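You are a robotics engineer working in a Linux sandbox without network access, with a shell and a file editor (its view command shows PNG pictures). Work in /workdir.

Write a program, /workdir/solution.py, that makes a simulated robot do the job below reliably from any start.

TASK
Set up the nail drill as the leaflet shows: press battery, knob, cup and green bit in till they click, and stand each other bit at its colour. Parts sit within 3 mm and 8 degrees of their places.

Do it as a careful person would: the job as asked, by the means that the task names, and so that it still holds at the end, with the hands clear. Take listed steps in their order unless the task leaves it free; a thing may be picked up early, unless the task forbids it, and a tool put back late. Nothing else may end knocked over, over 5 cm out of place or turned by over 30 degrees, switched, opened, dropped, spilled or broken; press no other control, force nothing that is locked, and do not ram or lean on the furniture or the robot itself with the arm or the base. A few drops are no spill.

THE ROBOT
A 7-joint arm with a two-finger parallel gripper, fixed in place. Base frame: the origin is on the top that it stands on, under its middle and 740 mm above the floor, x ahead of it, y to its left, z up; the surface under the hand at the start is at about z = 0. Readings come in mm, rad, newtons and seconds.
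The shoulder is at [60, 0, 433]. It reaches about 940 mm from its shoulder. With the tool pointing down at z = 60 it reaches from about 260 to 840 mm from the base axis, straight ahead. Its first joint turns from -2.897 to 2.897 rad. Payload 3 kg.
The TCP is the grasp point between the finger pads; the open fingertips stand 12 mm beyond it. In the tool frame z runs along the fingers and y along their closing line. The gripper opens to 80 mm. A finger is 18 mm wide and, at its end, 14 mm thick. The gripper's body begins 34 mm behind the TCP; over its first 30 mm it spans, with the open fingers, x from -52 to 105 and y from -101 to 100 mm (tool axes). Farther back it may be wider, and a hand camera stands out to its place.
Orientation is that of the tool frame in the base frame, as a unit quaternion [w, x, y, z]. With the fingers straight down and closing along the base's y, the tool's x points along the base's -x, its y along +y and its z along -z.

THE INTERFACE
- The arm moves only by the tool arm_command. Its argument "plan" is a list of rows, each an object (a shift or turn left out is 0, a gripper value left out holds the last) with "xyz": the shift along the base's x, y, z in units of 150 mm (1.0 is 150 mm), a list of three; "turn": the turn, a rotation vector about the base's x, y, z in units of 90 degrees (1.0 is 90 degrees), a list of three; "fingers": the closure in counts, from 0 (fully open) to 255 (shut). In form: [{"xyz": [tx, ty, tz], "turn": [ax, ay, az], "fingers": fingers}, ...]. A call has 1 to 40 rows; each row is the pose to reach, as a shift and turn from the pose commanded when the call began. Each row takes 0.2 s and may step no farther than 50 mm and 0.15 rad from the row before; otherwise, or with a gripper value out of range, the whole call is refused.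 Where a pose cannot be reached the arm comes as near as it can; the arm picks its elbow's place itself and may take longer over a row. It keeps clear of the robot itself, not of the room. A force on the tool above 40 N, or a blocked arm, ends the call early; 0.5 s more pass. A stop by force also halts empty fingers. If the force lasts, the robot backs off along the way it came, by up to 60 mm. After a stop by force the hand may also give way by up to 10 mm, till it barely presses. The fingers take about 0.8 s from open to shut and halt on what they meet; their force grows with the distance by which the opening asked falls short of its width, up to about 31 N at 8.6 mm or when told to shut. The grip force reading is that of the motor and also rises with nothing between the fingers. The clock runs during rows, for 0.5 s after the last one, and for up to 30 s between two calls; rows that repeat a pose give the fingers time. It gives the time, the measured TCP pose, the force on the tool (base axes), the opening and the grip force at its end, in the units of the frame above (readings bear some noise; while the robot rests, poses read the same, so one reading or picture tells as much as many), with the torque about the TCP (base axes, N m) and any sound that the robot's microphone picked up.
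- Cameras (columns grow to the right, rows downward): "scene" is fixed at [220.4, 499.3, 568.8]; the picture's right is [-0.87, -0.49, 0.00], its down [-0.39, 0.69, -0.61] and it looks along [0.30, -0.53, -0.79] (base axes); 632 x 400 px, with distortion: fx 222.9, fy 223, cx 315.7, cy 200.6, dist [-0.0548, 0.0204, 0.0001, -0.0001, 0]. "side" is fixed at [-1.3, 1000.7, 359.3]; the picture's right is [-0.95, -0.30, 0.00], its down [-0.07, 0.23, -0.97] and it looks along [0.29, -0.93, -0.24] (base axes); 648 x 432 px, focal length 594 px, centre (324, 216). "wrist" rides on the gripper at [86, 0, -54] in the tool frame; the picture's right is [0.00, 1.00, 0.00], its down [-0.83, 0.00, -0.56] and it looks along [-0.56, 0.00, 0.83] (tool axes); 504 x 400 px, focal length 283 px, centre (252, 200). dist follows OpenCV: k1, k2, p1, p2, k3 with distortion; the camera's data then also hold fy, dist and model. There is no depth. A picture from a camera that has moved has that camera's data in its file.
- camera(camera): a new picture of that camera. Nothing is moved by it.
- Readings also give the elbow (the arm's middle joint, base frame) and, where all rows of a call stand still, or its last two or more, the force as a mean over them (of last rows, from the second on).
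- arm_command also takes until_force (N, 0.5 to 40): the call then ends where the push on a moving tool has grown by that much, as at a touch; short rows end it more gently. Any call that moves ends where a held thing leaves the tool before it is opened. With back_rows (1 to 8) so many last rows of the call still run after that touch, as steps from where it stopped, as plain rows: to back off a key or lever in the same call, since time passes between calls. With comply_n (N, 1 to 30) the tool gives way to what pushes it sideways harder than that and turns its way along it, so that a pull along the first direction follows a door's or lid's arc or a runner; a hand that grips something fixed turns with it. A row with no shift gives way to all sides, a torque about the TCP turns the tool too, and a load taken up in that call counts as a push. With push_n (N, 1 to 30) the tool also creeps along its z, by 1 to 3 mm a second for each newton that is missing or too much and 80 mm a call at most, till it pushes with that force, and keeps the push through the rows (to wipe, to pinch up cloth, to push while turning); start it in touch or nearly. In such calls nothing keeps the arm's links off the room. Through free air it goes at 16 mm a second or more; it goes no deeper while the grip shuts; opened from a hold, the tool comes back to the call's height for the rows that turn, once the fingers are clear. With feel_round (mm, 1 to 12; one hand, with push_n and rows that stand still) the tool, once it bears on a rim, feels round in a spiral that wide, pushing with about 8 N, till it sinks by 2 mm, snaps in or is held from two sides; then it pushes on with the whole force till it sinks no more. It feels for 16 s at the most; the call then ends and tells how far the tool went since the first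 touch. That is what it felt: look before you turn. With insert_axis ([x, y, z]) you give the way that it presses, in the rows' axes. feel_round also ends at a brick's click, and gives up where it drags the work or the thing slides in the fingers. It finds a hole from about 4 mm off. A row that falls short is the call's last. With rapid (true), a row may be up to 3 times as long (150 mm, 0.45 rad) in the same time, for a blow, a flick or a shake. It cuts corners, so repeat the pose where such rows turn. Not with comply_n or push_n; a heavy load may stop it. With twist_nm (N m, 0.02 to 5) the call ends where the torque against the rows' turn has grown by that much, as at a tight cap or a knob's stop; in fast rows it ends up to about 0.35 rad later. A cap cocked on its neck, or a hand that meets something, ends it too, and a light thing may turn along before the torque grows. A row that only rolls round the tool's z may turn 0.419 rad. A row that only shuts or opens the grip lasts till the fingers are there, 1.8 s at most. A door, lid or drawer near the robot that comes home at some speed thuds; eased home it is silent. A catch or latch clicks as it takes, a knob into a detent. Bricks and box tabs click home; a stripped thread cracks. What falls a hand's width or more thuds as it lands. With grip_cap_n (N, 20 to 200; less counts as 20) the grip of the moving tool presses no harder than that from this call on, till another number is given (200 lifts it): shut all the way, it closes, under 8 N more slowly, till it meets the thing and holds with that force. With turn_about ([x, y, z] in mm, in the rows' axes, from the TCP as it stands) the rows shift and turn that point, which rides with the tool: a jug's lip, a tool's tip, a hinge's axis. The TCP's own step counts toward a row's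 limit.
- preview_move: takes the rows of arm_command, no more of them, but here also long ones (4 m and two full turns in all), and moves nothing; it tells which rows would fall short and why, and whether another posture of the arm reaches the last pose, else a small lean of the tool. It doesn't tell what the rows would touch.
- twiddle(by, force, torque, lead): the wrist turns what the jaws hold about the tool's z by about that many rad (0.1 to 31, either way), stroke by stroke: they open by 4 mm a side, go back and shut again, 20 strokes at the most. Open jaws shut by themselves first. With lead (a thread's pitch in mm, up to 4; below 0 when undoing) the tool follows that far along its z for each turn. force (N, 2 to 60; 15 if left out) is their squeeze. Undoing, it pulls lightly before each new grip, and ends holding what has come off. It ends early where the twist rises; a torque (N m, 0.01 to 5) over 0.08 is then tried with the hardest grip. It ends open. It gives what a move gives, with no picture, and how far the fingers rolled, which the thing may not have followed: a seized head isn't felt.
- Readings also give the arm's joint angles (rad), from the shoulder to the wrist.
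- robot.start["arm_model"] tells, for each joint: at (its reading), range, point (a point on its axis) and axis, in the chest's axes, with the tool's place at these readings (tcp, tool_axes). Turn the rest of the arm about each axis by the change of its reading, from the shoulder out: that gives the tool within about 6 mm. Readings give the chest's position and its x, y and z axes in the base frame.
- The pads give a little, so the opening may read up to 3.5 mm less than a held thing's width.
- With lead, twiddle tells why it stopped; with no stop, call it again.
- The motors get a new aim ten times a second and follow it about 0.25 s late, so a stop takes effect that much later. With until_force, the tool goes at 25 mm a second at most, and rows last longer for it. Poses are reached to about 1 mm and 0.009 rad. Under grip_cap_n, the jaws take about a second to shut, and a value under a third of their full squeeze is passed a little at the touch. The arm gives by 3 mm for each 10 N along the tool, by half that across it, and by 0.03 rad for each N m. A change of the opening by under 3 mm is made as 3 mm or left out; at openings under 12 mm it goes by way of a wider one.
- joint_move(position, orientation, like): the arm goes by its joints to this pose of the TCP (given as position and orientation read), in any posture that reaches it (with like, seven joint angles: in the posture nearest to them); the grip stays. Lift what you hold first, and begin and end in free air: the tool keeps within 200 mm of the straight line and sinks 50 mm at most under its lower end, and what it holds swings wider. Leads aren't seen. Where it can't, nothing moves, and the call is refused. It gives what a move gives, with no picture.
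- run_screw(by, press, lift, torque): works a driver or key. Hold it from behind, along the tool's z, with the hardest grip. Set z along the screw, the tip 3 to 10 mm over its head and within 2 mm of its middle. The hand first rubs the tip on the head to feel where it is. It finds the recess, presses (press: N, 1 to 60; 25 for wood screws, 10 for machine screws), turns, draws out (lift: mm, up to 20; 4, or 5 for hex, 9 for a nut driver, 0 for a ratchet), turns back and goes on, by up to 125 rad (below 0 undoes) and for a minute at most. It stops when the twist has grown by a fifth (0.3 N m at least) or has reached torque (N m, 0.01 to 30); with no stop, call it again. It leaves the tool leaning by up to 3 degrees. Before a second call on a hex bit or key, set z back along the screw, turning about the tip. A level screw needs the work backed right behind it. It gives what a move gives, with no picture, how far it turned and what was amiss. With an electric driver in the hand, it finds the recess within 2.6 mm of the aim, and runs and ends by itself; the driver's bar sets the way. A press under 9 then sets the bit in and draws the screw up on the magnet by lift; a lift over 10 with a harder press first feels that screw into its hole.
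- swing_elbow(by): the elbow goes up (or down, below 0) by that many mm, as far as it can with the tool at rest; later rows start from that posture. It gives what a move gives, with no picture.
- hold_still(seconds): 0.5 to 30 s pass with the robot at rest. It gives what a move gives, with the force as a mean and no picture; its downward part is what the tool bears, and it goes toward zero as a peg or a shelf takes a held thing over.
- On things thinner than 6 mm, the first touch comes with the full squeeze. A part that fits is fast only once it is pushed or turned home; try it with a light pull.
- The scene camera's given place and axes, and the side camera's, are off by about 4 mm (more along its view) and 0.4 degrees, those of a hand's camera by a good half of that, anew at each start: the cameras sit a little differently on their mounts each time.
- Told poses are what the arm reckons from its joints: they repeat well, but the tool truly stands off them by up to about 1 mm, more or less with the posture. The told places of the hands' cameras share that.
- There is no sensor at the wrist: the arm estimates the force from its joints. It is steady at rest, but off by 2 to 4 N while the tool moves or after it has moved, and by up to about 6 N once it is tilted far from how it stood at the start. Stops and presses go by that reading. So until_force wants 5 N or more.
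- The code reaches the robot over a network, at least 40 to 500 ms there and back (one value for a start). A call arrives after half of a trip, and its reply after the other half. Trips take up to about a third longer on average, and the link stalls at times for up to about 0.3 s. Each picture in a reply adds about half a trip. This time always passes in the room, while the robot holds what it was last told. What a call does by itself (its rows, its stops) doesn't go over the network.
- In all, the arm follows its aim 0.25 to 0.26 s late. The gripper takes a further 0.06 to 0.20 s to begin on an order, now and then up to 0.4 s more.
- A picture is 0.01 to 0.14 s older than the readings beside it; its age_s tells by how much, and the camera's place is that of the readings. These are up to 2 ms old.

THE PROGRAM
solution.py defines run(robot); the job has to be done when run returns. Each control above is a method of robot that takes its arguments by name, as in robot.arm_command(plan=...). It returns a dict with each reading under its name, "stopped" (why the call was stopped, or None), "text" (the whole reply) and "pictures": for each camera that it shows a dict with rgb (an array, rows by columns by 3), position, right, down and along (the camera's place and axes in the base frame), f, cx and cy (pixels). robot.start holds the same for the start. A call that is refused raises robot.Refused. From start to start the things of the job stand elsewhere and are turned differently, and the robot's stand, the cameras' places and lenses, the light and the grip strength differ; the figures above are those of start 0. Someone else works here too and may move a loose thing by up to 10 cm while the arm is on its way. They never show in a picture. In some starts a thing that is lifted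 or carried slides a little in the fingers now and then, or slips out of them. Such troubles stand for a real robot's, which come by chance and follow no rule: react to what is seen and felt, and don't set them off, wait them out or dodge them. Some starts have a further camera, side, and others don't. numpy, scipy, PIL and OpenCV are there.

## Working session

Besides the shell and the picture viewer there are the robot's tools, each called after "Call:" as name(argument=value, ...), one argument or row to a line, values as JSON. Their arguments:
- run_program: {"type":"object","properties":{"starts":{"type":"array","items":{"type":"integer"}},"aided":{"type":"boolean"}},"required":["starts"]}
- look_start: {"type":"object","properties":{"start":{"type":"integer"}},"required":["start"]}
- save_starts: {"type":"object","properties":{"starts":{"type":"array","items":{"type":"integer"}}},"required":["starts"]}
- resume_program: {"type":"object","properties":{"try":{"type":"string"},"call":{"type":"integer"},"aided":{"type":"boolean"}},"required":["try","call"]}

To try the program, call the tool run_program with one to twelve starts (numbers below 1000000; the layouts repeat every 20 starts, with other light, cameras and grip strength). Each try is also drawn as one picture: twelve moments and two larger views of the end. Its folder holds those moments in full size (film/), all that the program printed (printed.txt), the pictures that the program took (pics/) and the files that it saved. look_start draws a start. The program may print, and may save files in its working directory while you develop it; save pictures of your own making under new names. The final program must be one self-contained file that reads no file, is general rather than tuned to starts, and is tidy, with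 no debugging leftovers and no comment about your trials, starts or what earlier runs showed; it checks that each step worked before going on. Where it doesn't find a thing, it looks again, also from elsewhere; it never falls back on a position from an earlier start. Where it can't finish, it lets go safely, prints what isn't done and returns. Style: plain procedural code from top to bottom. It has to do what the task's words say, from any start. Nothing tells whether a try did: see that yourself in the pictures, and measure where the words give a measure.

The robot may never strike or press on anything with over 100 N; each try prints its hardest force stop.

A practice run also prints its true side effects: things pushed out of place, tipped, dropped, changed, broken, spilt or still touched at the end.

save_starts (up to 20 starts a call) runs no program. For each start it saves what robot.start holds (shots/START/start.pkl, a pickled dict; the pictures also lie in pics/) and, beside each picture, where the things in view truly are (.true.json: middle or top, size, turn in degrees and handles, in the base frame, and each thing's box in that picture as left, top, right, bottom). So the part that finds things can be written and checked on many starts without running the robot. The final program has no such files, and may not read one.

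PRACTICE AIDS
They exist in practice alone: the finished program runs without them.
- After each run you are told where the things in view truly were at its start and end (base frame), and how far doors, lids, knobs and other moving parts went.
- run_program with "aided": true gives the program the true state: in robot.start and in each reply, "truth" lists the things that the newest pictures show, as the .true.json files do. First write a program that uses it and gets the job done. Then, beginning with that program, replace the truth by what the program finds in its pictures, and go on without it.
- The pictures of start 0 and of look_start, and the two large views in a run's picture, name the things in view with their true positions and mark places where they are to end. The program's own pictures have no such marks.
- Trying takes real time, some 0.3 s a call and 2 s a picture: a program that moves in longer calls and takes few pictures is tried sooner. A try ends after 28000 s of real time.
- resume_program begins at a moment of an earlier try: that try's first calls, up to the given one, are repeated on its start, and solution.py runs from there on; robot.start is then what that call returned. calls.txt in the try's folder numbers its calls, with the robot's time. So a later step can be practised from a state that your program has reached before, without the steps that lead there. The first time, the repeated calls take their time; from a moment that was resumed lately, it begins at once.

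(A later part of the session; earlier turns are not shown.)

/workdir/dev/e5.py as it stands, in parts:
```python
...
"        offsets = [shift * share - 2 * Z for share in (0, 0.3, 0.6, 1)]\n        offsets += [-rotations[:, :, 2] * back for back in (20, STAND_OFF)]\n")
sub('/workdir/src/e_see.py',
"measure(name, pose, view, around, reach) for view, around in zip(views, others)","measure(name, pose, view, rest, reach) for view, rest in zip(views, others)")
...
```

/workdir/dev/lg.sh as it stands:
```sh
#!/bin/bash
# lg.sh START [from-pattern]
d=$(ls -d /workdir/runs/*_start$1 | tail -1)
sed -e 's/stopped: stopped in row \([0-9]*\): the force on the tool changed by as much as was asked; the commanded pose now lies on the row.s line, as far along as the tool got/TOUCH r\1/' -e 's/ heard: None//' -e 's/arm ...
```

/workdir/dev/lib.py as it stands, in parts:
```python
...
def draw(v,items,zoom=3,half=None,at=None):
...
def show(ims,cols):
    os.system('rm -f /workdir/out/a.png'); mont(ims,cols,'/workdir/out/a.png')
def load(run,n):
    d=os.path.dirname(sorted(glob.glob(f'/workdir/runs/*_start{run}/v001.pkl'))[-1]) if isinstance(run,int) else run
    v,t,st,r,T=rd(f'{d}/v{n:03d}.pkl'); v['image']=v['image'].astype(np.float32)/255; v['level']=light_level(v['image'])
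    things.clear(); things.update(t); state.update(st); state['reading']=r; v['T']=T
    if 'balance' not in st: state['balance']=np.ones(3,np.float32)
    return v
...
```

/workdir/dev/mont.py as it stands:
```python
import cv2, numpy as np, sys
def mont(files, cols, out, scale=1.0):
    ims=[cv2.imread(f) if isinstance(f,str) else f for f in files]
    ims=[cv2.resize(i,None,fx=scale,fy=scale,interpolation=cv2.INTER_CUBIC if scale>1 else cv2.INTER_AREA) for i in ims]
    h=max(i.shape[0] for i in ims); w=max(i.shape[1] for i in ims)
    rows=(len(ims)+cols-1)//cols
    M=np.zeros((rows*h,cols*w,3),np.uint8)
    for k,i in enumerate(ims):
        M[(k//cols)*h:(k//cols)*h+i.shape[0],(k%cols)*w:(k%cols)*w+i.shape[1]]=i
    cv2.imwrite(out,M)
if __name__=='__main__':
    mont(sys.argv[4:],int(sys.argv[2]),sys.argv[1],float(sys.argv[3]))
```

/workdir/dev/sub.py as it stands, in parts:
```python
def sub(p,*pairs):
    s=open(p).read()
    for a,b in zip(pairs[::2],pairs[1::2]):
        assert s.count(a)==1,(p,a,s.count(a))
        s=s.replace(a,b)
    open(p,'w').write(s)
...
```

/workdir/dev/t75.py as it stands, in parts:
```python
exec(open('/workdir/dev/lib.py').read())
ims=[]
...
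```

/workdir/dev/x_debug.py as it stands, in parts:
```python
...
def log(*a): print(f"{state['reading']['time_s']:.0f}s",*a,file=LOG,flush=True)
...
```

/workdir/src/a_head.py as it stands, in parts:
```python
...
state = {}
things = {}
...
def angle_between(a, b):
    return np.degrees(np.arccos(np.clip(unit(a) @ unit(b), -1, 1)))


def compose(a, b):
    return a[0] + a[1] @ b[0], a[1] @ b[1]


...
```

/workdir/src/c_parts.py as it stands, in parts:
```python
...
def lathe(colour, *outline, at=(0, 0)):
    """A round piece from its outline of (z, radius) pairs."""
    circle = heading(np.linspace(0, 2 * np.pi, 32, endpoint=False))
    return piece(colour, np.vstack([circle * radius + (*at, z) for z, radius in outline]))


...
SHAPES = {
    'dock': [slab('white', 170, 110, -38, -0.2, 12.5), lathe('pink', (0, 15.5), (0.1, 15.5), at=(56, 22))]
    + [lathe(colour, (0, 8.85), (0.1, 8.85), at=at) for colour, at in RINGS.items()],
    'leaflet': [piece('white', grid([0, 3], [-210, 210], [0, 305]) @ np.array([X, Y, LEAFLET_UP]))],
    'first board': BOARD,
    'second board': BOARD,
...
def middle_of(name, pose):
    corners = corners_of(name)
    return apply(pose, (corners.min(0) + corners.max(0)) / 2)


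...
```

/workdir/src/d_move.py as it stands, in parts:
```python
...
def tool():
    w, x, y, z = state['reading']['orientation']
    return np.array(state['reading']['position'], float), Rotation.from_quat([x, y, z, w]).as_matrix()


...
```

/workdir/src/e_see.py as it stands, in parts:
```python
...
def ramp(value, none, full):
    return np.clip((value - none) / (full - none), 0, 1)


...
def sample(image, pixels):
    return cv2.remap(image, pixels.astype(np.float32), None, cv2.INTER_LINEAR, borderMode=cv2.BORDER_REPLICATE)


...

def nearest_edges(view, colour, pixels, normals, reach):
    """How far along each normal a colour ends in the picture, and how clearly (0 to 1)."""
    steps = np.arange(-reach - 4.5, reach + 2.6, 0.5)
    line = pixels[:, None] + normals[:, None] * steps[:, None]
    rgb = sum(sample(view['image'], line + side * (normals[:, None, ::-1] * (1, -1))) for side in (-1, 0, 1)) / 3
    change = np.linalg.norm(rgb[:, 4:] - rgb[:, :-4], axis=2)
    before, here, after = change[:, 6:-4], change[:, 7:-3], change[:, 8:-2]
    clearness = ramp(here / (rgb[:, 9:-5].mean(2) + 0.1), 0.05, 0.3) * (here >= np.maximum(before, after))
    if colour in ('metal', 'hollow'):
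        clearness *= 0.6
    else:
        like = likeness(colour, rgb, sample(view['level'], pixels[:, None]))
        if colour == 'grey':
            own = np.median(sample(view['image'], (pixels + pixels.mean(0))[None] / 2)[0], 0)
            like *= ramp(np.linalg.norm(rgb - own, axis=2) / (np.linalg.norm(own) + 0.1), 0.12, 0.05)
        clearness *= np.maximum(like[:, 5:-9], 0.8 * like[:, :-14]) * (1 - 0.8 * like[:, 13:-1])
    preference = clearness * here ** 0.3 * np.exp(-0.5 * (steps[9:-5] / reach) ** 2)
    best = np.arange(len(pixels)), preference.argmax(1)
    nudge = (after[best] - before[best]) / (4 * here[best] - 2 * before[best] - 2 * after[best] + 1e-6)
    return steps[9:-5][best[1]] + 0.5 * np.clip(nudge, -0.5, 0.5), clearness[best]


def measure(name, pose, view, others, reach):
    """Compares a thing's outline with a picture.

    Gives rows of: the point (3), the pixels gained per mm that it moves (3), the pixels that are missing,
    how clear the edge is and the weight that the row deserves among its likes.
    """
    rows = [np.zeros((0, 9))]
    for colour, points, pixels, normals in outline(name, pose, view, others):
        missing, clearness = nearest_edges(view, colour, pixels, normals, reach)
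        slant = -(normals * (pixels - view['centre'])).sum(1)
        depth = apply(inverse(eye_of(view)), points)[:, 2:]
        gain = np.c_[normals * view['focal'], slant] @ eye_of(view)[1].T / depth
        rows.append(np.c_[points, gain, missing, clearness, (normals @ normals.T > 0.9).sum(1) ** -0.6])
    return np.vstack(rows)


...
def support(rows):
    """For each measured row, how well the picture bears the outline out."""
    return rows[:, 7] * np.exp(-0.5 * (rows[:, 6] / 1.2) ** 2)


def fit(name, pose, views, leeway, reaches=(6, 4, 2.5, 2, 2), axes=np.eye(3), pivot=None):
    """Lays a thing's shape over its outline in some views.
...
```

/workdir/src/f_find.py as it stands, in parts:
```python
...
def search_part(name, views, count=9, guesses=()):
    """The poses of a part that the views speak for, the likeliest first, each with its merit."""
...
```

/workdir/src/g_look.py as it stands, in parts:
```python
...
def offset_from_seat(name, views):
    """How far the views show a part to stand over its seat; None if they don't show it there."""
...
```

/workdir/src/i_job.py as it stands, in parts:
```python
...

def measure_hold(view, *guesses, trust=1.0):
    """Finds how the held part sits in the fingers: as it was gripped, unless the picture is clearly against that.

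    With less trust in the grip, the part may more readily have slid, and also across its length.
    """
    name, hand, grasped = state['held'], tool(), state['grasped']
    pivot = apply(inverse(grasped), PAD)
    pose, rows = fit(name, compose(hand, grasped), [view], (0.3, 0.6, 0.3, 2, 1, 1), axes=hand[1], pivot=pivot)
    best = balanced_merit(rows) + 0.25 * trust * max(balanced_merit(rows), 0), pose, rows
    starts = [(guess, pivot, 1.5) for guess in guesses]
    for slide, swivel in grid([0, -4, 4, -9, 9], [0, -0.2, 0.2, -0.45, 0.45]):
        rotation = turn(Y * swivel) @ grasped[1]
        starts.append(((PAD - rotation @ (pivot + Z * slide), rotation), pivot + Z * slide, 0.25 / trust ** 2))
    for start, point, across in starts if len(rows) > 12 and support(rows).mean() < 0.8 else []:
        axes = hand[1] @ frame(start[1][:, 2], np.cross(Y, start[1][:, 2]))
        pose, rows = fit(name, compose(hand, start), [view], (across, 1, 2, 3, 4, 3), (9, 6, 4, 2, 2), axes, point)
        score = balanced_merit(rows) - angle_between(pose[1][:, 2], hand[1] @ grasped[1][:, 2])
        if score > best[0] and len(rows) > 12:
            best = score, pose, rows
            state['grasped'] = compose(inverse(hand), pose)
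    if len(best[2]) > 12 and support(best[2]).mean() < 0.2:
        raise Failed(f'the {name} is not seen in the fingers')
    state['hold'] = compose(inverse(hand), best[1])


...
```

View /workdir/out/a.png

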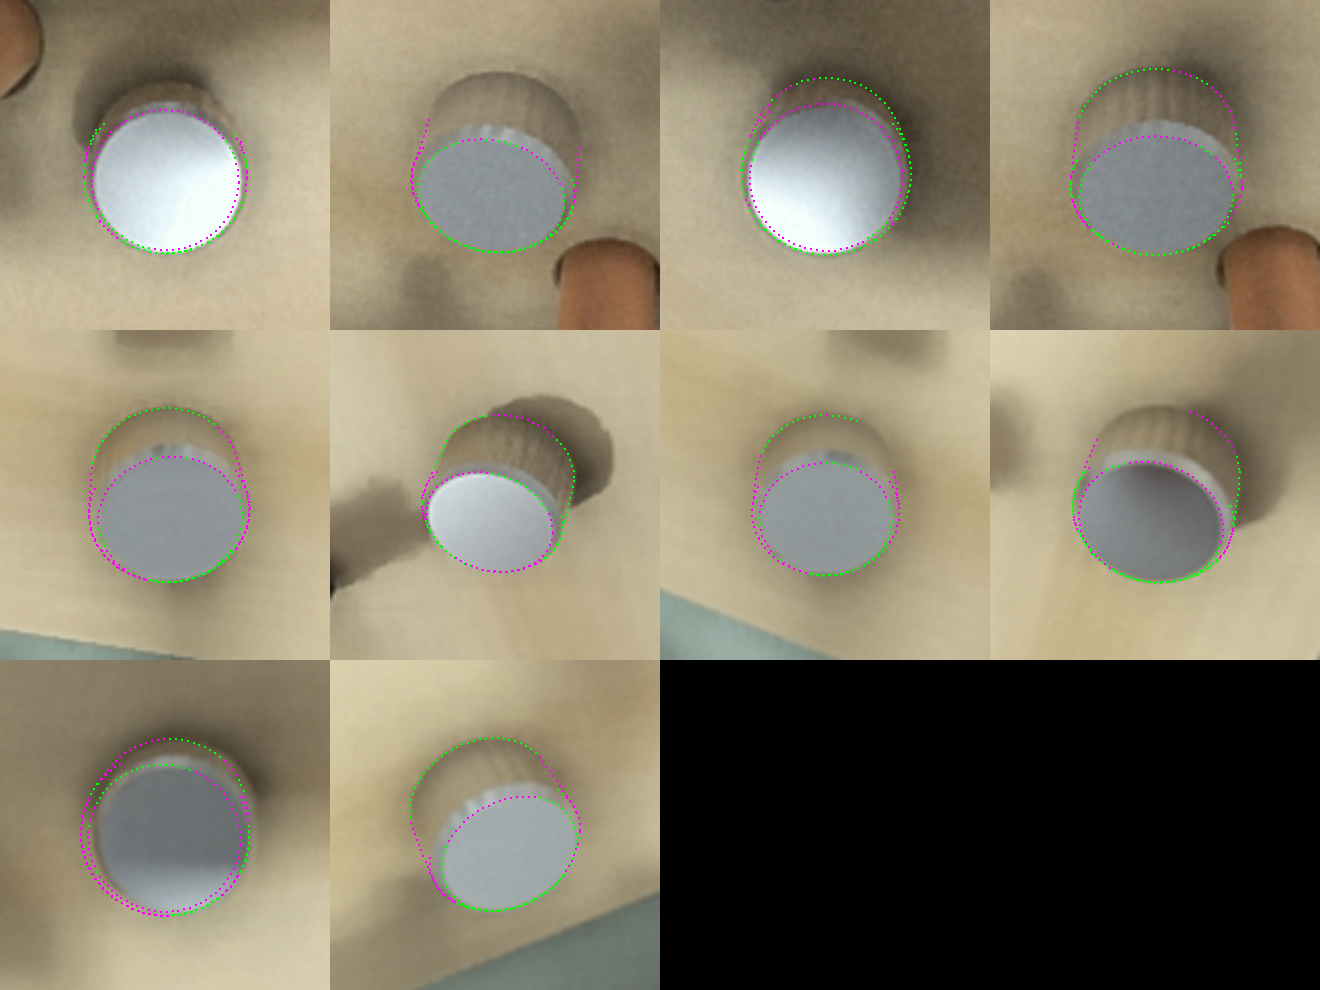

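```bash
cd /workdir; cat dev/lib.py; cat dev/sub.py; cat dev/brief.sh; ls runs | tail -40; grep -h "inspect knob" runs/03[3-7]*/log.txt | wc -l; grep "inspect knob" runs/03[3-7]*/log.txt | cut -c1-170
```

```text
import sys,glob,pickle,os,time; sys.path.insert(0,'/workdir/dev')
from mont import mont
for _f in sorted(glob.glob('/workdir/src/*.py')): exec(compile(open(_f).read(),_f,'exec'))
np.set_printoptions(suppress=True,linewidth=170,precision=2)
NAMES={44:'black',46:'yellow',47:'red',48:'blue',49:'green'}
def tname(t):
    n=t['name']
    if 'polishing' in n: return NAMES[int(t['size'][2])]
    if 'knob' not in n and 'drill' not in n and 'handpiece' not in n: return None
    for k in ('battery','knob','cup','handpiece','dock','leaflet','board'):
        if k in n: return k
def rdir(s): return sorted(glob.glob(f'/workdir/runs/*_start{s}'))[0]
def truths(r,T=None):
    T={} if T is None else T
    for t in r['truth']:
        n=tname(t)
        if not n: continue
        c=np.array(t['centre'],float); yaw=np.radians(t['yaw'])
        if n=='board': n='first board' if np.arctan2(c[1],c[0])>0.15 else 'second board'
        if n=='leaflet': p=compose(upright(c[0],c[1],0,yaw+np.pi/2),upright(-96.5,0,0))
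        elif n in PARTS: p=upright(c[0],c[1],t['foot_top_z'][0],yaw)
        else: p=upright(c[0],c[1],40 if n=='dock' else 20,yaw)
        T[n]=dict(t,pose=p)
    return T
def rd(f): return pickle.load(open(f,'rb'))
STARTS=[100,101,110,114,103,107,109,112,115,116,117,119]
class FakeRobot:
    def camera(self,camera): return self.r
state.update(robot=FakeRobot(),mount=upright(0,0,0),balance=np.ones(3,np.float32),walls=[],held=None,heard='',doubted=[],brought=set(),missed=[])
def view_of(f):
    r=rd(f); state['robot'].r=r; state['reading']=r['reading']; v=snapshot(); v['r']=r; v['name']=os.path.basename(f); return v
def quick_balance(views):
    im=np.vstack([v['image'][::4,::4].reshape(-1,3) for v in views])+1e-3; m=(im[:,1]>im[:,0]*1.04)&(im[:,1]>im[:,2])&(im[:,1]>.25)&(im[:,0]>im[:,1]*.6)
    L=np.log(im[m]); state['balance']=(np.exp(-np.median(L-L[:,1:2],0))*(0.87,1,0.93)).astype(np.float32)
def draw(v,items,zoom=3,half=None,at=None):
    im=cv2.cvtColor((np.clip(v['image']*state['balance'],0,1)**0.8*255).astype(np.uint8),cv2.COLOR_RGB2BGR)
    if half:
        c=project(v,at if at is not None else apply(items[0][1],Z*size_of(items[0][0])[2]/2)).round().astype(int); o=c-half
        im=cv2.warpAffine(im,np.float32([[1,0,-o[0]],[0,1,-o[1]]]),(2*half,2*half))
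    else: o=np.zeros(2)
    im=cv2.resize(im,None,fx=zoom,fy=zoom,interpolation=cv2.INTER_CUBIC)
    for name,pose in items:
        for colour,P,u,n in outline(name,pose,v,solids(v,name)):
            d,c=nearest_edges(v,colour,u,n,2); s=c*np.exp(-.5*(d/1.2)**2)
            for a,b in zip(u,s):
                x,y=((a-o+.5)*zoom).astype(int); cv2.rectangle(im,(x,y),(x+(zoom>2),y+(zoom>2)),(0,255,0) if b>.3 else (255,0,255),-1)
    return im
def first_truths(s):
    T={}
    for t in [dict(truth=json.load(open(f'/workdir/shots/{s%20}/pics/000_{c}.true.json'))['things']) for c in ('scene','wrist')]+[rd(f) for f in sorted(glob.glob(rdir(s)+'/*.pkl'),key=lambda f:-rd(f)['reading']['time_s'])]: truths(t,T)
    return T
import json
def world(s):
    t,st=rd(f'/workdir/out/world{s}.pkl'); things.clear(); things.update(t); state.update(st)
def show(ims,cols):
    os.system('rm -f /workdir/out/a.png'); mont(ims,cols,'/workdir/out/a.png')
def load(run,n):
    d=os.path.dirname(sorted(glob.glob(f'/workdir/runs/*_start{run}/v001.pkl'))[-1]) if isinstance(run,int) else run
    v,t,st,r,T=rd(f'{d}/v{n:03d}.pkl'); v['image']=v['image'].astype(np.float32)/255; v['level']=light_level(v['image'])
    things.clear(); things.update(t); state.update(st); state['reading']=r; v['T']=T
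    if 'balance' not in st: state['balance']=np.ones(3,np.float32)
    return v
def plan_map(title='',extra=(),S=0.42):
    im=np.full((int(1100*S),int(1600*S),3),255,np.uint8)
    px=lambda P:np.c_[(850-P[:,1])*S,(900-P[:,0])*S].astype(np.int32)
    G=grid(np.arange(-200,900,8.),np.arange(-750,850,8.),[0]); 
    for p in px(G[inside_mat(G)>0]): cv2.circle(im,tuple(p),2,(215,235,215),-1)
    for b in STAND[:3]: cv2.polylines(im,[cv2.convexHull(px(apply(b[:2],grid([-1,1],[-1,1],[-1,1])*b[2])))],True,(90,90,90),1)
    C=dict(green=(0,160,0),red=(0,0,255),blue=(255,0,0),yellow=(0,200,220),cup=(180,100,255),handpiece=(0,120,255))
    for n,p in list(things.items())+list(extra):
        P=apply(p,corners_of(n)) if n!='leaflet' else apply(blocks_of(n,p)[0][:2],grid([-1,1],[-1,1],[-1,1])*blocks_of(n,p)[0][2])
        h=cv2.convexHull(px(P))
        if n in PARTS: cv2.fillConvexPoly(im,h,C.get(n,(0,0,0))); cv2.circle(im,tuple(px(p[0][None])[0]),2,(0,0,0),-1)
        else: cv2.polylines(im,[h],True,(40,120,180) if 'board' in n else (0,0,0),1)
    for n,at in RINGS.items(): cv2.circle(im,tuple(px(apply(things['dock'],[(*at,0)]))[0]),3,C.get(n,(0,0,0)),1)
    cv2.putText(im,title,(4,20),0,.7,(0,0,200),2)
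    return im
def stacked(poses): return np.array([p for p, _ in poses]), np.array([r for _, r in poses])
def slant_of(h): return np.degrees(np.arctan2(-h[1][0,2],-h[1][2,2]))
def sub(p,*pairs):
    s=open(p).read()
    for a,b in zip(pairs[::2],pairs[1::2]):
        assert s.count(a)==1,(p,a,s.count(a))
        s=s.replace(a,b)
    open(p,'w').write(s)
def between(p,a,b,new):
    s=open(p).read(); i=s.index(a); j=s.index(b,i) if b else len(s); open(p,'w').write(s[:i]+new+s[j:])
#!/bin/bash
for s in "$@"; do echo "== $s"; /workdir/dev/lg.sh $s | grep "RAISED\|SHORT\|SLID\|drag\|put_down\|press\|push_in .* False\|(False\|stopped: [^N]\|heard: [^s]" | cut -c1-170; done
029_start296
029_start315
030_start315
031_start315
032_start302
032_start304
032_start306
032_start310
033_start326
033_start333
033_start337
033_start339
034_start341
034_start352
034_start357
034_start359
035_start360
035_start361
035_start363
035_start369
035_start370
035_start377
035_start378
035_start379
036_start363
036_start364
036_start365
036_start366
036_start367
036_start368
036_start370
036_start371
036_start372
036_start373
036_start374
036_start390
037_start364
037_start367
037_start371
037_start372
62
runs/033_start326/log.txt:133s inspect knob v20 c68 cpu7 (True, 'err [-0.5  0.3 -0.1] tilt 0:0')
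runs/033_start326/log.txt:403s inspect knob v60 c249 cpu3 (True, 'err [-0.4  0.7  0.1] tilt 0:0')
runs/033_start333/log.txt:120s inspect knob v20 c62 cpu6 (True, 'err [ 0.3  0.2 -0.7] tilt 0:0')
runs/033_start333/log.txt:540s inspect knob v77 c304 cpu3 (True, 'err [-0.   0.4 -0.4] tilt 0:0')
runs/033_start337/log.txt:134s inspect knob v19 c71 cpu6 (True, 'err [ 0.6  0.4 -0. ] tilt 0:0')
runs/033_start337/log.txt:579s inspect knob v76 c334 cpu3 (True, 'err [-0.1  0.6 -0.2] tilt 0:0')
runs/033_start339/log.txt:137s inspect knob v20 c71 cpu5 (True, 'err [-0.4  1.3  0.3] tilt 0:0')
runs/033_start339/log.txt:586s inspect knob v85 c346 cpu4 (True, 'err [-0.1  0.3  0.2] tilt 0:0')
runs/034_start341/log.txt:129s inspect knob v19 c63 cpu4 (True, 'err [ 0.1 -0.7 -0.3] tilt 0:0')
runs/034_start341/log.txt:560s inspect knob v76 c339 cpu4 (True, 'err [ 0.4 -0.8 -0.4] tilt 0:0')
runs/034_start352/log.txt:168s inspect knob v30 c92 cpu5 (True, 'err [-0.3  0.2  0.1] tilt 0:0')
runs/034_start352/log.txt:413s inspect knob v69 c265 cpu4 (True, 'err [ 0.2  0.6 -0.3] tilt 0:0')
runs/034_start357/log.txt:150s inspect knob v19 c67 cpu5 (True, 'err [-0.3 -0.8 -0.5] tilt 0:0')
runs/034_start357/log.txt:820s inspect knob v85 c414 cpu6 (False, array([223. , 366.3,  19.2]))
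runs/034_start357/log.txt:851s inspect knob v87 c423 cpu8 (False, array([301.1, 252.9,  47.2]))
runs/034_start357/log.txt:866s inspect knob v89 c429 cpu6 (False, array([297.4, 255.4,  53.1]))
runs/034_start357/log.txt:902s inspect knob v96 c447 cpu4 (True, 'err [-0.5 -0.1 -0.8] tilt 0:0')
runs/034_start359/log.txt:128s inspect knob v20 c70 cpu5 (True, 'err [-0.3  0.6 -1.3] tilt 0:0')
runs/034_start359/log.txt:406s inspect knob v60 c252 cpu4 (True, 'err [-0.   0.1 -1.2] tilt 0:0')
runs/035_start360/log.txt:139s inspect knob v19 c64 cpu6 (True, 'err [-1.6 -1.3 -0.2] tilt 0:0')
runs/035_start361/log.txt:129s inspect knob v19 c63 cpu6 (True, 'err [ 0.1  0.2 -0.4] tilt 0:0')
runs/035_start363/log.txt:137s inspect knob v18 c59 cpu5 (True, 'err [ 0.  -0.3 -0.9] tilt 0:0')
runs/035_start369/log.txt:129s inspect knob v19 c60 cpu5 (True, 'err [ 0.7 -0.7 -0.6] tilt 0:0')
runs/035_start370/log.txt:150s inspect knob v20 c62 cpu6 (True, 'err [ 0.4  0.6 -0.2] tilt 0:0')
runs/035_start377/log.txt:129s inspect knob v19 c63 cpu5 (True, 'err [-0.3  0.4 -0.5] tilt 0:0')
runs/035_start378/log.txt:156s inspect knob v22 c72 cpu6 (True, 'err [ 0.9 -1.4 -0.7] tilt 0:0')
runs/035_start379/log.txt:143s inspect knob v20 c70 cpu6 (True, 'err [-0.8 -0.2 -0.6] tilt 0:0')
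runs/036_start363/log.txt:132s inspect knob v18 c58 cpu5 (True, 'err [ 0.1 -0.2 -0.6] tilt 0:0')
runs/036_start364/log.txt:153s inspect knob v19 c64 cpu5 (True, 'err [ 0.3 -0.6  0.2] tilt 0:0')
runs/036_start365/log.txt:136s inspect knob v19 c60 cpu5 (True, 'err [ 0.  -0.1 -0.2] tilt 0:0')
runs/036_start366/log.txt:194s inspect knob v22 c88 cpu7 (False, array([215.1, 312.4,  18. ]))
runs/036_start366/log.txt:214s inspect knob v24 c94 cpu5 (False, array([237.8, 110.2,  47.8]))
runs/036_start366/log.txt:230s inspect knob v26 c102 cpu7 (False, array([387.1, 124.4,  39.7]))
runs/036_start366/log.txt:390s inspect knob v52 c206 cpu5 (True, 'err [-0.3 -0.  -0.2] tilt 0:0')
runs/036_start367/log.txt:138s inspect knob v19 c65 cpu5 (True, 'err [-0.6  0.2 -0.9] tilt 0:0')
runs/036_start368/log.txt:132s inspect knob v19 c62 cpu6 (True, 'err [ 0.1  0.4 -0.4] tilt 0:0')
runs/036_start370/log.txt:146s inspect knob v20 c62 cpu5 (True, 'err [ 0.3  0.7 -0.3] tilt 0:0')
runs/036_start371/log.txt:122s inspect knob v19 c60 cpu6 (True, 'err [-0.4  0.7 -0.8] tilt 0:0')
runs/036_start372/log.txt:176s inspect knob v25 c80 cpu5 (True, 'err [ 0.4 -0.5 -0.2] tilt 0:0')
runs/036_start373/log.txt:146s inspect knob v20 c64 cpu5 (True, 'err [-0.5 -0.8 -0.4] tilt 0:0')
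runs/036_start374/log.txt:170s inspect knob v21 c70 cpu12 (True, 'err [-0.3 -0.9 -0.5] tilt 0:0')
runs/036_start390/log.txt:131s inspect knob v20 c62 cpu5 (True, 'err [-0.6 -0.8 -0.2] tilt 0:0')
runs/037_start364/log.txt:146s inspect knob v19 c66 cpu5 (True, 'err [ 0.3 -0.5  0.3] tilt 0:0')
runs/037_start367/log.txt:123s inspect knob v19 c64 cpu4 (True, 'err [-1.  -0.  -0.6] tilt 0:0')
runs/037_start367/log.txt:356s inspect knob v46 c193 cpu6 (False, array([280.6, 412.5,  17.8]))
runs/037_start367/log.txt:383s inspect knob v48 c201 cpu8 (False, array([283.7,  85.3,  50.6]))
runs/037_start367/log.txt:395s inspect knob v50 c207 cpu6 (False, array([345.4, 114. ,  47.2]))
runs/037_start367/log.txt:426s inspect knob v57 c225 cpu6 (False, array([281. , 413. ,  17.5]))
runs/037_start367/log.txt:453s inspect knob v59 c234 cpu6 (False, array([345.3, 109.7,  46.9]))
runs/037_start367/log.txt:468s inspect knob v61 c242 cpu6 (False, array([335.4, 123.4,  49.5]))
runs/037_start367/log.txt:498s inspect knob v68 c261 cpu5 (True, 'err [-0.8  0.2 -0.6] tilt 0:0')
runs/037_start371/log.txt:129s inspect knob v19 c63 cpu6 (False, array([505.2, 139.1,  15.3]))
runs/037_start371/log.txt:159s inspect knob v21 c72 cpu8 (False, array([381.6, -89.7,  50.1]))
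runs/037_start371/log.txt:169s inspect knob v23 c77 cpu4 (False, array([372.1, -75.3,  54.7]))
runs/037_start371/log.txt:425s inspect knob v54 c240 cpu3 (True, 'err [-0.6  0.7 -0.4] tilt 0:0')
runs/037_start372/log.txt:133s inspect knob v19 c61 cpu7 (False, array([528.4, 174.5,  13.4]))
runs/037_start372/log.txt:155s inspect knob v21 c68 cpu7 (False, array([482.4, -77.8,  38.9]))
runs/037_start372/log.txt:172s inspect knob v23 c76 cpu7 (False, array([485.1, -77.2,  37.1]))
runs/037_start372/log.txt:380s inspect knob v48 c205 cpu6 (False, array([524.6, 171.1,  18.1]))
runs/037_start372/log.txt:409s inspect knob v50 c213 cpu8 (False, array([485.2, -77.8,  37. ]))
runs/037_start372/log.txt:425s inspect knob v52 c220 cpu6 (False, array([483.1, -78.3,  39.3]))
runs/037_start372/log.txt:457s inspect knob v59 c238 cpu3 (True, 'err [-0.1  1.3 -0.8] tilt 0:0')
```

```bash
cd /workdir; cat > dev/t76.py <<'E'
exec(open('/workdir/dev/lib.py').read())
import re
var=sys.argv[1]
if 'B' in var:
    SHAPES['knob']=[lathe('grey',(18.1,13.2),(18.2,13.2)),lathe('metal',(0,14.9),(15.7,14.9),(18.1,13.2))]
if 'C' in var:
    SHAPES['knob']=[lathe('grey',(15.7,14.9),(18.2,13.2)),lathe('metal',(0,14.9),(15.7,14.9))]
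if 'L' in var:
    src=open('/workdir/src/e_see.py').read()
    a=src.index('def nearest_edges'); b=src.index('def measure(')
    s=src[a:b].replace("own = np.median(sample(view['image'], (pixels + pixels.mean(0))[None] / 2)[0], 0)","own = sample(view['image'], (0.8 * pixels + 0.2 * pixels.mean(0))[:, None])").replace("np.linalg.norm(own) + 0.1","np.linalg.norm(own, axis=2) + 0.1")
    exec(s)
res=[]
for f in sorted(glob.glob('/workdir/runs/03[4-7]*/log.txt')):
    d=os.path.dirname(f)
    for l in open(f):
        m=re.search(r'inspect knob v(\d+) .*\((True|False)',l)
        if not m: continue
        n=int(m.group(1)); V=[load(d,n-1),load(d,n)]
        if 'knob' not in things: continue
        guess=things['knob']; T=V[-1]['T'].get('knob')
        found=search_part('knob',V,2,[guess])
        e=lambda q: np.linalg.norm(middle_of('knob',q)-T['centre'])
        real=e(guess)<25
        sc=found[0][0] if found else 0
        ee=(middle_of('knob',found[0][1])-T['centre']) if found else np.zeros(3)
        print(d[-12:],n,m.group(2),'real' if real else 'FALSE',round(sc,1),ee.round(1),flush=True); res.append((real,sc,*ee))
res=np.array(res); r=res[res[:,0]>0]
print(var,'true sorted',np.sort(r[:,1])[:12],'median',np.median(r[:,1]),'false',np.sort(res[res[:,0]==0][:,1]),'rms',np.sqrt((r[:,2:]**2).mean(0)))
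E
(timeout 550 python dev/t76.py A > out/A.txt 2>&1 &) ; timeout 550 python dev/t76.py L > out/L.txt 2>&1; sleep 20; tail -n 1 out/A.txt out/L.txt
```

```text
==> out/A.txt <==
A true sorted [ 8.73 10.98 11.88 12.15 13.52 15.18 19.97 22.67 25.37 26.15 32.86 36.61] median 44.51194925785629 false [0.   0.   0.   0.   0.   0.   0.   0.   0.   0.   0.   0.   3.96 5.57 6.46] rms [0.51 0.65 0.93]

==> out/L.txt <==
L true sorted [12.8  26.05 28.85 36.64 37.16 41.68 43.32 43.5  43.54 45.71 45.96 49.68] median 59.16867609625712 false [0.   0.   0.   0.   0.   0.   0.   0.   0.   0.   0.   0.   0.   0.   4.12] rms [0.5  0.65 0.84]
```

```bash
cd /workdir; cat > dev/t77.py <<'E'
exec(open('/workdir/dev/lib.py').read())
import re
var=sys.argv[1]
if 'L' in var:
    src=open('/workdir/src/e_see.py').read()
    a=src.index('def nearest_edges'); b=src.index('def measure(')
    s=src[a:b].replace("own = np.median(sample(view['image'], (pixels + pixels.mean(0))[None] / 2)[0], 0)","own = sample(view['image'], (0.8 * pixels + 0.2 * pixels.mean(0))[:, None])").replace("np.linalg.norm(own) + 0.1","np.linalg.norm(own, axis=2) + 0.1")
    exec(s)
ranks=[]
for f in sorted(glob.glob('/workdir/runs/03[4-7]*/log.txt')):
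    d=os.path.dirname(f); L=open(f).read()
    m=re.search(r'survey  v(\d+)',L); n=int(m.group(1))
    V=[load(d,k) for k in range(1,n+1)]; load(d,n+1); T=V[-1]['T']['knob']
    for k in ('knob','green','red','blue','yellow','black'): things.pop(k,None)
    found=search_part('knob',V)
    es=[(round(float(m),1),int(np.linalg.norm(middle_of('knob',q)-T['centre']))) for m,q in found]
    r=next((i for i,e in enumerate(es) if e[1]<15),-1); ranks.append(r)
    print(d[-12:],n,r,es[:4],flush=True)
print(var,ranks)
E
(timeout 550 python dev/t77.py A > out/A.txt 2>&1 &) ; timeout 550 python dev/t77.py L > out/L.txt 2>&1; sleep 15; paste -d'\n' out/A.txt out/L.txt | cut -c1-110
```

```text
034_start341 5 0 [(51.9, 2)]
034_start341 5 0 [(49.1, 1)]
034_start352 5 0 [(47.8, 6)]
034_start352 5 0 [(47.3, 6)]
034_start357 5 0 [(55.8, 5)]
034_start357 5 0 [(54.8, 5)]
034_start359 6 0 [(61.7, 8)]
034_start359 6 0 [(61.8, 8)]
035_start360 5 -1 [(42.7, 15)]
035_start360 5 -1 [(42.8, 15)]
035_start361 5 0 [(41.3, 4)]
035_start361 5 0 [(35.9, 4)]
035_start363 4 0 [(30.0, 7), (28.9, 8), (26.4, 8), (6.9, 571)]
035_start363 4 0 [(23.3, 7), (20.8, 9), (20.0, 7), (6.0, 571)]
035_start369 5 0 [(44.6, 7)]
035_start369 5 0 [(36.2, 7)]
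035_start370 6 0 [(53.8, 4)]
035_start370 6 0 [(48.3, 4)]
035_start377 5 0 [(28.9, 9), (28.4, 9), (28.0, 9), (2.5, 407)]
035_start377 5 0 [(25.3, 7), (24.7, 8), (23.6, 8), (2.3, 419)]
035_start378 4 0 [(29.2, 9), (27.0, 10), (6.6, 590), (6.2, 591)]
035_start378 4 0 [(27.7, 9), (26.4, 10), (21.6, 12), (6.8, 590)]
035_start379 6 0 [(59.7, 6)]
035_start379 6 0 [(60.8, 6)]
036_start363 4 0 [(30.4, 7), (26.7, 8)]
036_start363 4 0 [(24.3, 8), (21.9, 8), (20.5, 8), (5.8, 570)]
036_start364 5 0 [(65.9, 5)]
036_start364 5 0 [(66.7, 5)]
036_start365 5 0 [(59.5, 6)]
036_start365 5 0 [(60.1, 6)]
036_start366 6 0 [(57.8, 2)]
036_start366 6 0 [(58.2, 2)]
036_start367 5 0 [(66.7, 4)]
036_start367 5 0 [(66.7, 4)]
036_start368 5 0 [(43.5, 11)]
036_start368 5 0 [(43.6, 12)]
036_start370 6 0 [(54.9, 4)]
036_start370 6 0 [(49.9, 4)]
036_start371 5 0 [(51.2, 6)]
036_start371 5 0 [(51.8, 7)]
036_start372 5 0 [(46.3, 9)]
036_start372 5 0 [(37.6, 9)]
036_start373 6 0 [(52.2, 4)]
036_start373 6 0 [(53.3, 4)]
036_start374 5 0 [(56.2, 3)]
036_start374 5 0 [(50.6, 3)]
036_start390 6 0 [(53.5, 3)]
036_start390 6 0 [(47.1, 3)]
037_start364 5 0 [(64.9, 5)]
037_start364 5 0 [(65.2, 5)]
037_start367 5 0 [(66.7, 6)]
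037_start367 5 0 [(66.6, 6)]
037_start371 5 0 [(45.5, 5)]
037_start371 5 0 [(41.6, 5)]
037_start372 5 0 [(45.5, 10)]
037_start372 5 0 [(37.7, 9)]
A [0, 0, 0, 0, -1, 0, 0, 0, 0, 0, 0, 0, 0, 0, 0, 0, 0, 0, 0, 0, 0, 0, 0, 0, 0, 0, 0, 0]
L [0, 0, 0, 0, -1, 0, 0, 0, 0, 0, 0, 0, 0, 0, 0, 0, 0, 0, 0, 0, 0, 0, 0, 0, 0, 0, 0, 0]
```

```bash
cd /workdir; grep -n "own = " src/e_see.py; ps aux | grep "dev/t7" | grep -v grep | wc -l
```

```text
126:        own = [(pose, other, -0.05) for other in SHAPES[name] if other is not each]
149:            own = np.median(sample(view['image'], (pixels + pixels.mean(0))[None] / 2)[0], 0)
214:            own = measure('dock', things['dock'], view, solids(view, 'dock'), reach)
215:            own = own[own[:, 2] > things['dock'][0][2] - 1]
0
```

```bash
cd /workdir; cat > dev/t78.py <<'E'
exec(open('/workdir/dev/lib.py').read())
import re
old=nearest_edges
src=open('/workdir/src/e_see.py').read()
a=src.index('def nearest_edges'); b=src.index('def measure(')
exec(src[a:b].replace("own = np.median(sample(view['image'], (pixels + pixels.mean(0))[None] / 2)[0], 0)","own = sample(view['image'], (0.8 * pixels + 0.2 * pixels.mean(0))[:, None])").replace("np.linalg.norm(own) + 0.1","np.linalg.norm(own, axis=2) + 0.1"))
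new=nearest_edges
H={'A':[],'L':[]}; S={'A':[],'L':[]}; R={'A':[],'L':[]}
for f in sorted(glob.glob('/workdir/runs/03[4-7]*/log.txt')):
    d=os.path.dirname(f)
    for l in open(f):
        m=re.search(r'(measure_hold|offset_from_seat knob|refine knob) +v(\d+)',l)
        if not m: continue
        n=int(m.group(2))
        for k,fn in (('A',old),('L',new)):
            nearest_edges=fn
            v=load(d,n); T=v['T'].get('knob')
            if m.group(1)=='measure_hold':
                if state['held']!='knob': continue
                try: measure_hold(v)
                except Failed: H[k].append((9,9,9,0)); continue
                p=compose(tool(),state['hold']); rows=fit('knob',p,[v],(.1,)*6)[1]
                H[k].append((*(middle_of('knob',p)-T['centre']),support(rows).mean()))
            elif m.group(1).startswith('offset'):
                o=offset_from_seat('knob',[v]); S[k].append(np.nan if o is None else o)
            else:
                p,rows=fit('knob',things['knob'],[v],(2,2,1,.2,.2,2)); R[k].append((*(middle_of('knob',p)-T['centre']),support(rows).mean()))
for k in 'AL':
    h=np.array(H[k]); r=np.array(R[k])
    print(k,'hold',len(h),np.sqrt((h[:,:3]**2).mean(0)),abs(h[:,:3]).max(0),np.sort(h[:,3])[:5]); print('  refine',len(r),np.sqrt((r[:,:3]**2).mean(0)),np.sort(r[:,3])[:5]); print('  seat',np.round(S[k],1))
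E
timeout 550 python dev/t78.py
```

```text
A hold 112 [0.59 0.61 0.75] [1.43 1.53 2.  ] [0.27 0.28 0.28 0.28 0.29]
  refine 99 [0.6  0.71 0.71] [0.24 0.25 0.26 0.26 0.27]
  seat [-0.2 -0.2 -0.6  0.1 -0.6  0.4 -0.8 -0.1 -0.6 -0.   0.2 -0.6  0.1 -0.8  0.1 -0.5  0.2 -0.8 -0.5 -0.4 -0.   0.9  0.3 -0.6  0.   0.1 -0.4 -0.3]
L hold 112 [0.63 0.6  0.76] [2.88 1.5  2.18] [0.35 0.44 0.44 0.48 0.5 ]
  refine 99 [0.6  0.71 0.69] [0.4  0.45 0.45 0.46 0.46]
  seat [-0.4 -0.2 -0.6  0.3 -0.6 -0.5 -0.8 -0.1 -0.6 -0.   0.3 -0.6  0.1 -0.8 -0.  -0.7 -0.9 -0.8 -0.5 -0.5  0.1  0.7  0.4 -0.6  0.   0.1 -0.5 -0.3]
```

```bash
cd /workdir; python - <<'E'
exec(open('/workdir/dev/sub.py').read())
sub('src/e_see.py',"""            own = np.median(sample(view['image'], (pixels + pixels.mean(0))[None] / 2)[0], 0)
            like *= ramp(np.linalg.norm(rgb - own, axis=2) / (np.linalg.norm(own) + 0.1), 0.12, 0.05)""","""            own = sample(view['image'], (0.8 * pixels + 0.2 * pixels.mean(0))[:, None])
            like *= ramp(np.linalg.norm(rgb - own, axis=2) / (np.linalg.norm(own, axis=2) + 0.1), 0.12, 0.05)""")
E
cat > dev/t79.py <<'E'
exec(open('/workdir/dev/lib.py').read())
import re
ims=[]
for f in sorted(glob.glob('/workdir/runs/03[4-7]*/log.txt')):
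    d=os.path.dirname(f)
    for l in open(f):
        m=re.search(r'(measure_hold) +v(\d+)',l)
        if not m: continue
        n=int(m.group(2)); v=load(d,n); T=v['T'].get('knob')
        if state['held']!='knob': continue
        g=state['grasped']; measure_hold(v)
        p=compose(tool(),state['hold']); e=middle_of('knob',p)-T['centre']
        if abs(e[:2]).max()>1.45 or g is not state['grasped']:
            print(d,n,e,g is not state['grasped'],angle_between(p[1][:,2],Z),T['tilt']); ims.append(draw(v,[('knob',p)],zoom=2,half=90)); ims.append(draw(v,[('knob',compose(tool(),g))],zoom=2,half=90))
show(ims[:12],4)
E
timeout 550 python dev/t79.py
```

```text
/workdir/runs/034_start341 80 [ 0.42  0.14 -0.4 ] True 1.4535860568030807 1
/workdir/runs/036_start364 42 [-2.88 -1.31 -2.18] True 0.5155218558770963 1
/workdir/runs/036_start373 54 [-0.53  0.04 -0.38] True 0.7840767192790522 0
/workdir/runs/037_start364 42 [-0.65 -1.09 -0.24] True 0.6301024621424368 1
/workdir/runs/037_start364 43 [ 1.19 -1.5   0.14] False 0.365899525528934 1
```

View /workdir/out/a.png

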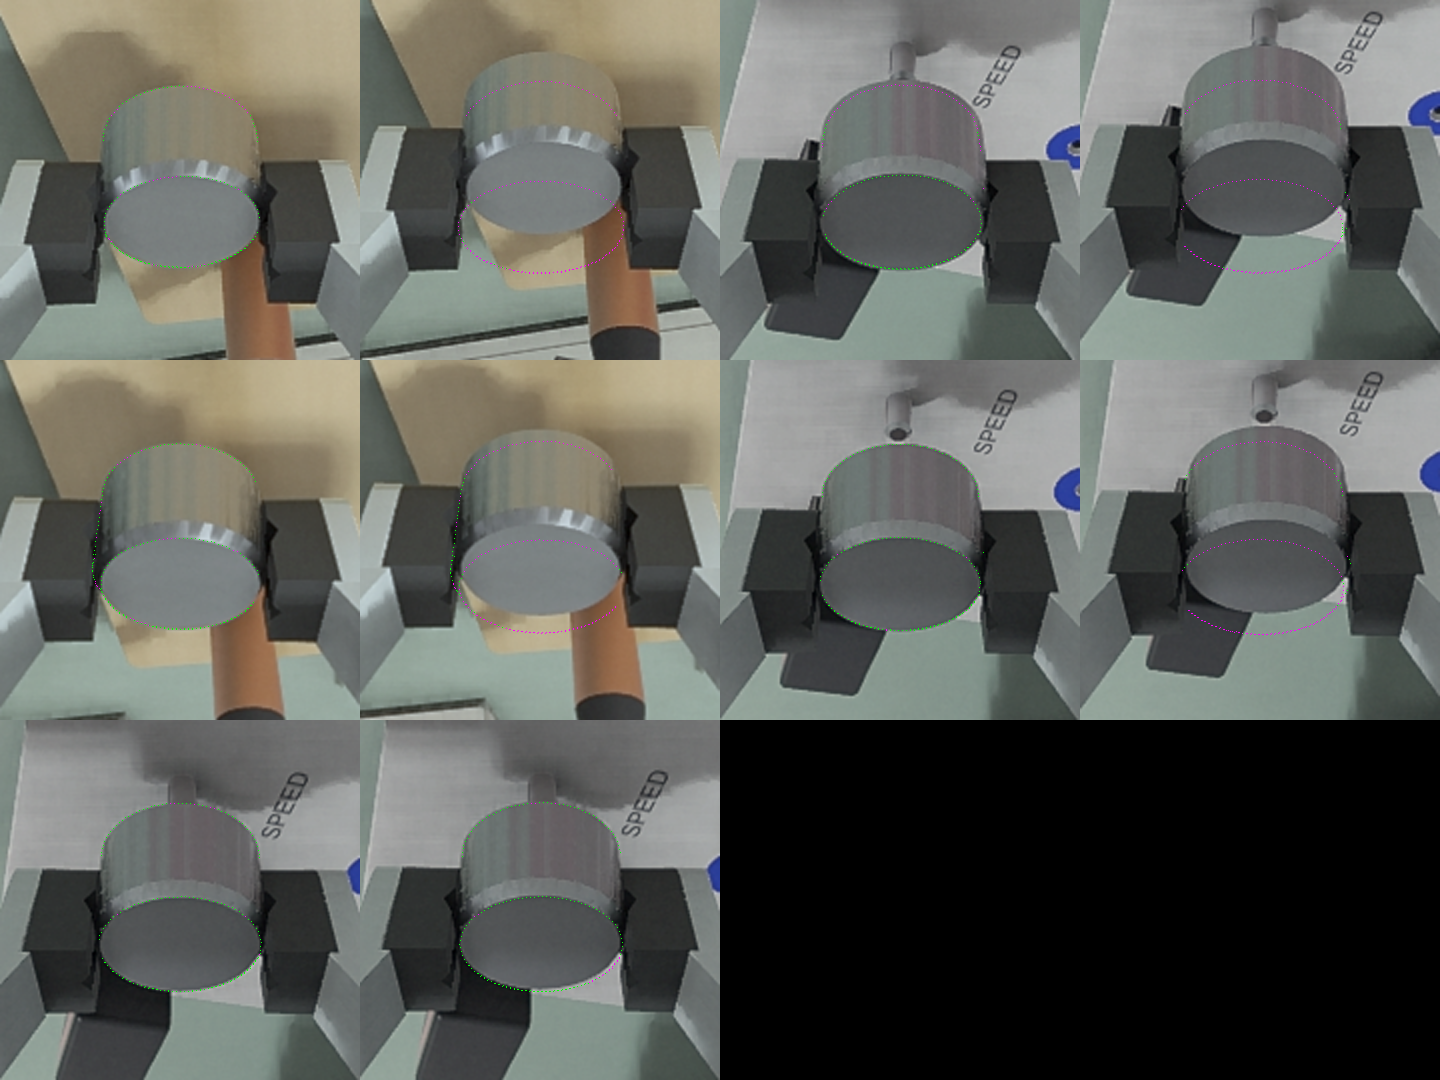

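```bash
cd /workdir; grep -n -A12 "pick knob" runs/036_start364/log.txt | cut -c1-190 | head -40;  grep -B6 "pick knob v" runs/036_start364/log.txt | cut -c1-190 | head
```

```text
33:319s plan_pick knob v37 c157 cpu5 cost 6.3 slant 0 skew -0 at [215.4 377.4  35.1] open 44 q [ 1.2  0.5  0.   2.6 -0.   0.1  0.9] goal [342.4 211.9  40.3]
34-319s prepare knob v37 c157 cpu5 
35-333s refine knob v38 c162 cpu0 [215.5 377.4  20.1] err [ 0.5 -0.6  0.2] tilt 0:0
36-336s refine knob v39 c164 cpu0 [214.7 377.2  21.3] err [-0.3 -0.7  1.4] tilt 0:0
37-339s refine knob v40 c166 cpu0 [215.6 377.6  20. ] err [ 0.7 -0.4  0.1] tilt 0:0
38-347s    grasped grip@[0.  0.  3.7] tip@[ 0.1 -0.  14.7]
39-347s measure_hold  v41 c171 cpu1 grip@[ 0.1 -0.3  3.6] tip@[ 0.2 -0.3 14.6] slant 0.8 side 0.2 gap 28.5 err [1.3 0.  0. ] tilt 1:0
40:347s pick knob v41 c171 cpu4 
41-359s   REFUSED joint_move it found no way there; nothing moved [0.75, 0.15, -0.05, 2.66, -0.32, -0.06, -1.41] from [0.981, -0.058, -0.073, 2.545, -0.201, -0.084, -0.621]
42-366s refine dock v42 c180 cpu0 [337.1 192.1  40.1] err [ 0.1 -0.9  0.1] tilt 0:0
43-366s measure_hold  v42 c180 cpu1 grip@[2.5 0.6 8.9] tip@[ 2.7  0.5 19.9] slant 1.2 side 0.4 gap 28.1 err [-1.4 -1.3 -1.3] tilt 1:1
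44-366s    SLID from grasped grip@[0.  0.  3.7] tip@[ 0.1 -0.  14.7]
45-370s refine dock v43 c182 cpu0 [337.1 192.1  40. ] err [ 0.1 -0.9 -0. ] tilt 0:0
46-370s measure_hold  v43 c182 cpu1 grip@[2.8 0.4 8.9] tip@[ 3.1  0.3 19.9] slant 1.3 side 0.3 gap 28.1 err [-0.8 -1.1 -0.9] tilt 0:1
47-373s refine dock v44 c184 cpu0 [337.1 192.   40. ] err [ 0.1 -1.   0. ] tilt 0:0
48-373s measure_hold  v44 c184 cpu1 grip@[2.7 0.4 8.8] tip@[ 3.   0.4 19.8] slant 1.2 side 0.2 gap 28.1 err [-0.7 -0.7 -1.1] tilt 0:1
49-377s    arm_command call 187 stopped: stopped in row 6: the force on the tool changed by as much as was asked; the commanded pose now lies on the row's line, as far along as the tool got 
50-394s    arm_command call 201 stopped: stopped in row 1: the force on the tool passed its limit at 40 N (the readings are from after the stop); the commanded pose is now the measured one h
51-395s push_in knob v44 c201 cpu0 True left [-1.3 -0.3 -1. ] F [-0.8, -0.5, 1.5] snap
52-401s offset_from_seat knob v45 c205 cpu0 -0.802235408420529 err [ 0.3 -0.7  0.1] tilt 0:0
276s measure_hold  v36 c125 cpu1 grip@[ 0.1 -0.6  3.7] tip@[-0.1 -0.7 51.6] slant -0.3 side 0.1 gap 20.7 err [-0.4 -0.8  0.3] tilt 1:1
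279s    arm_command call 128 stopped: stopped in row 6: the force on the tool changed by as much as was asked; the commanded pose now lies on the row's line, as far along as the tool got hea
312s    arm_command call 153 stopped: None heard: snap F [-1.6, 0.6, 5.4] at [288.6, 228.8, 66.8] gap 20.7
313s push_in battery v36 c153 cpu0 True left [-0.6 -0.4  0.8] F [-1.6, 0.6, 5.4] snap
319s offset_from_seat battery v37 c157 cpu0 0.7173666185695673 err [-0.1 -0.4 -0.8] tilt 0:0
319s place battery v37 c157 cpu4 
319s plan_pick knob v37 c157 cpu5 cost 6.3 slant 0 skew -0 at [215.4 377.4  35.1] open 44 q [ 1.2  0.5  0.   2.6 -0.   0.1  0.9] goal [342.4 211.9  40.3]
319s prepare knob v37 c157 cpu5 
333s refine knob v38 c162 cpu0 [215.5 377.4  20.1] err [ 0.5 -0.6  0.2] tilt 0:0
336s refine knob v39 c164 cpu0 [214.7 377.2  21.3] err [-0.3 -0.7  1.4] tilt 0:0
```

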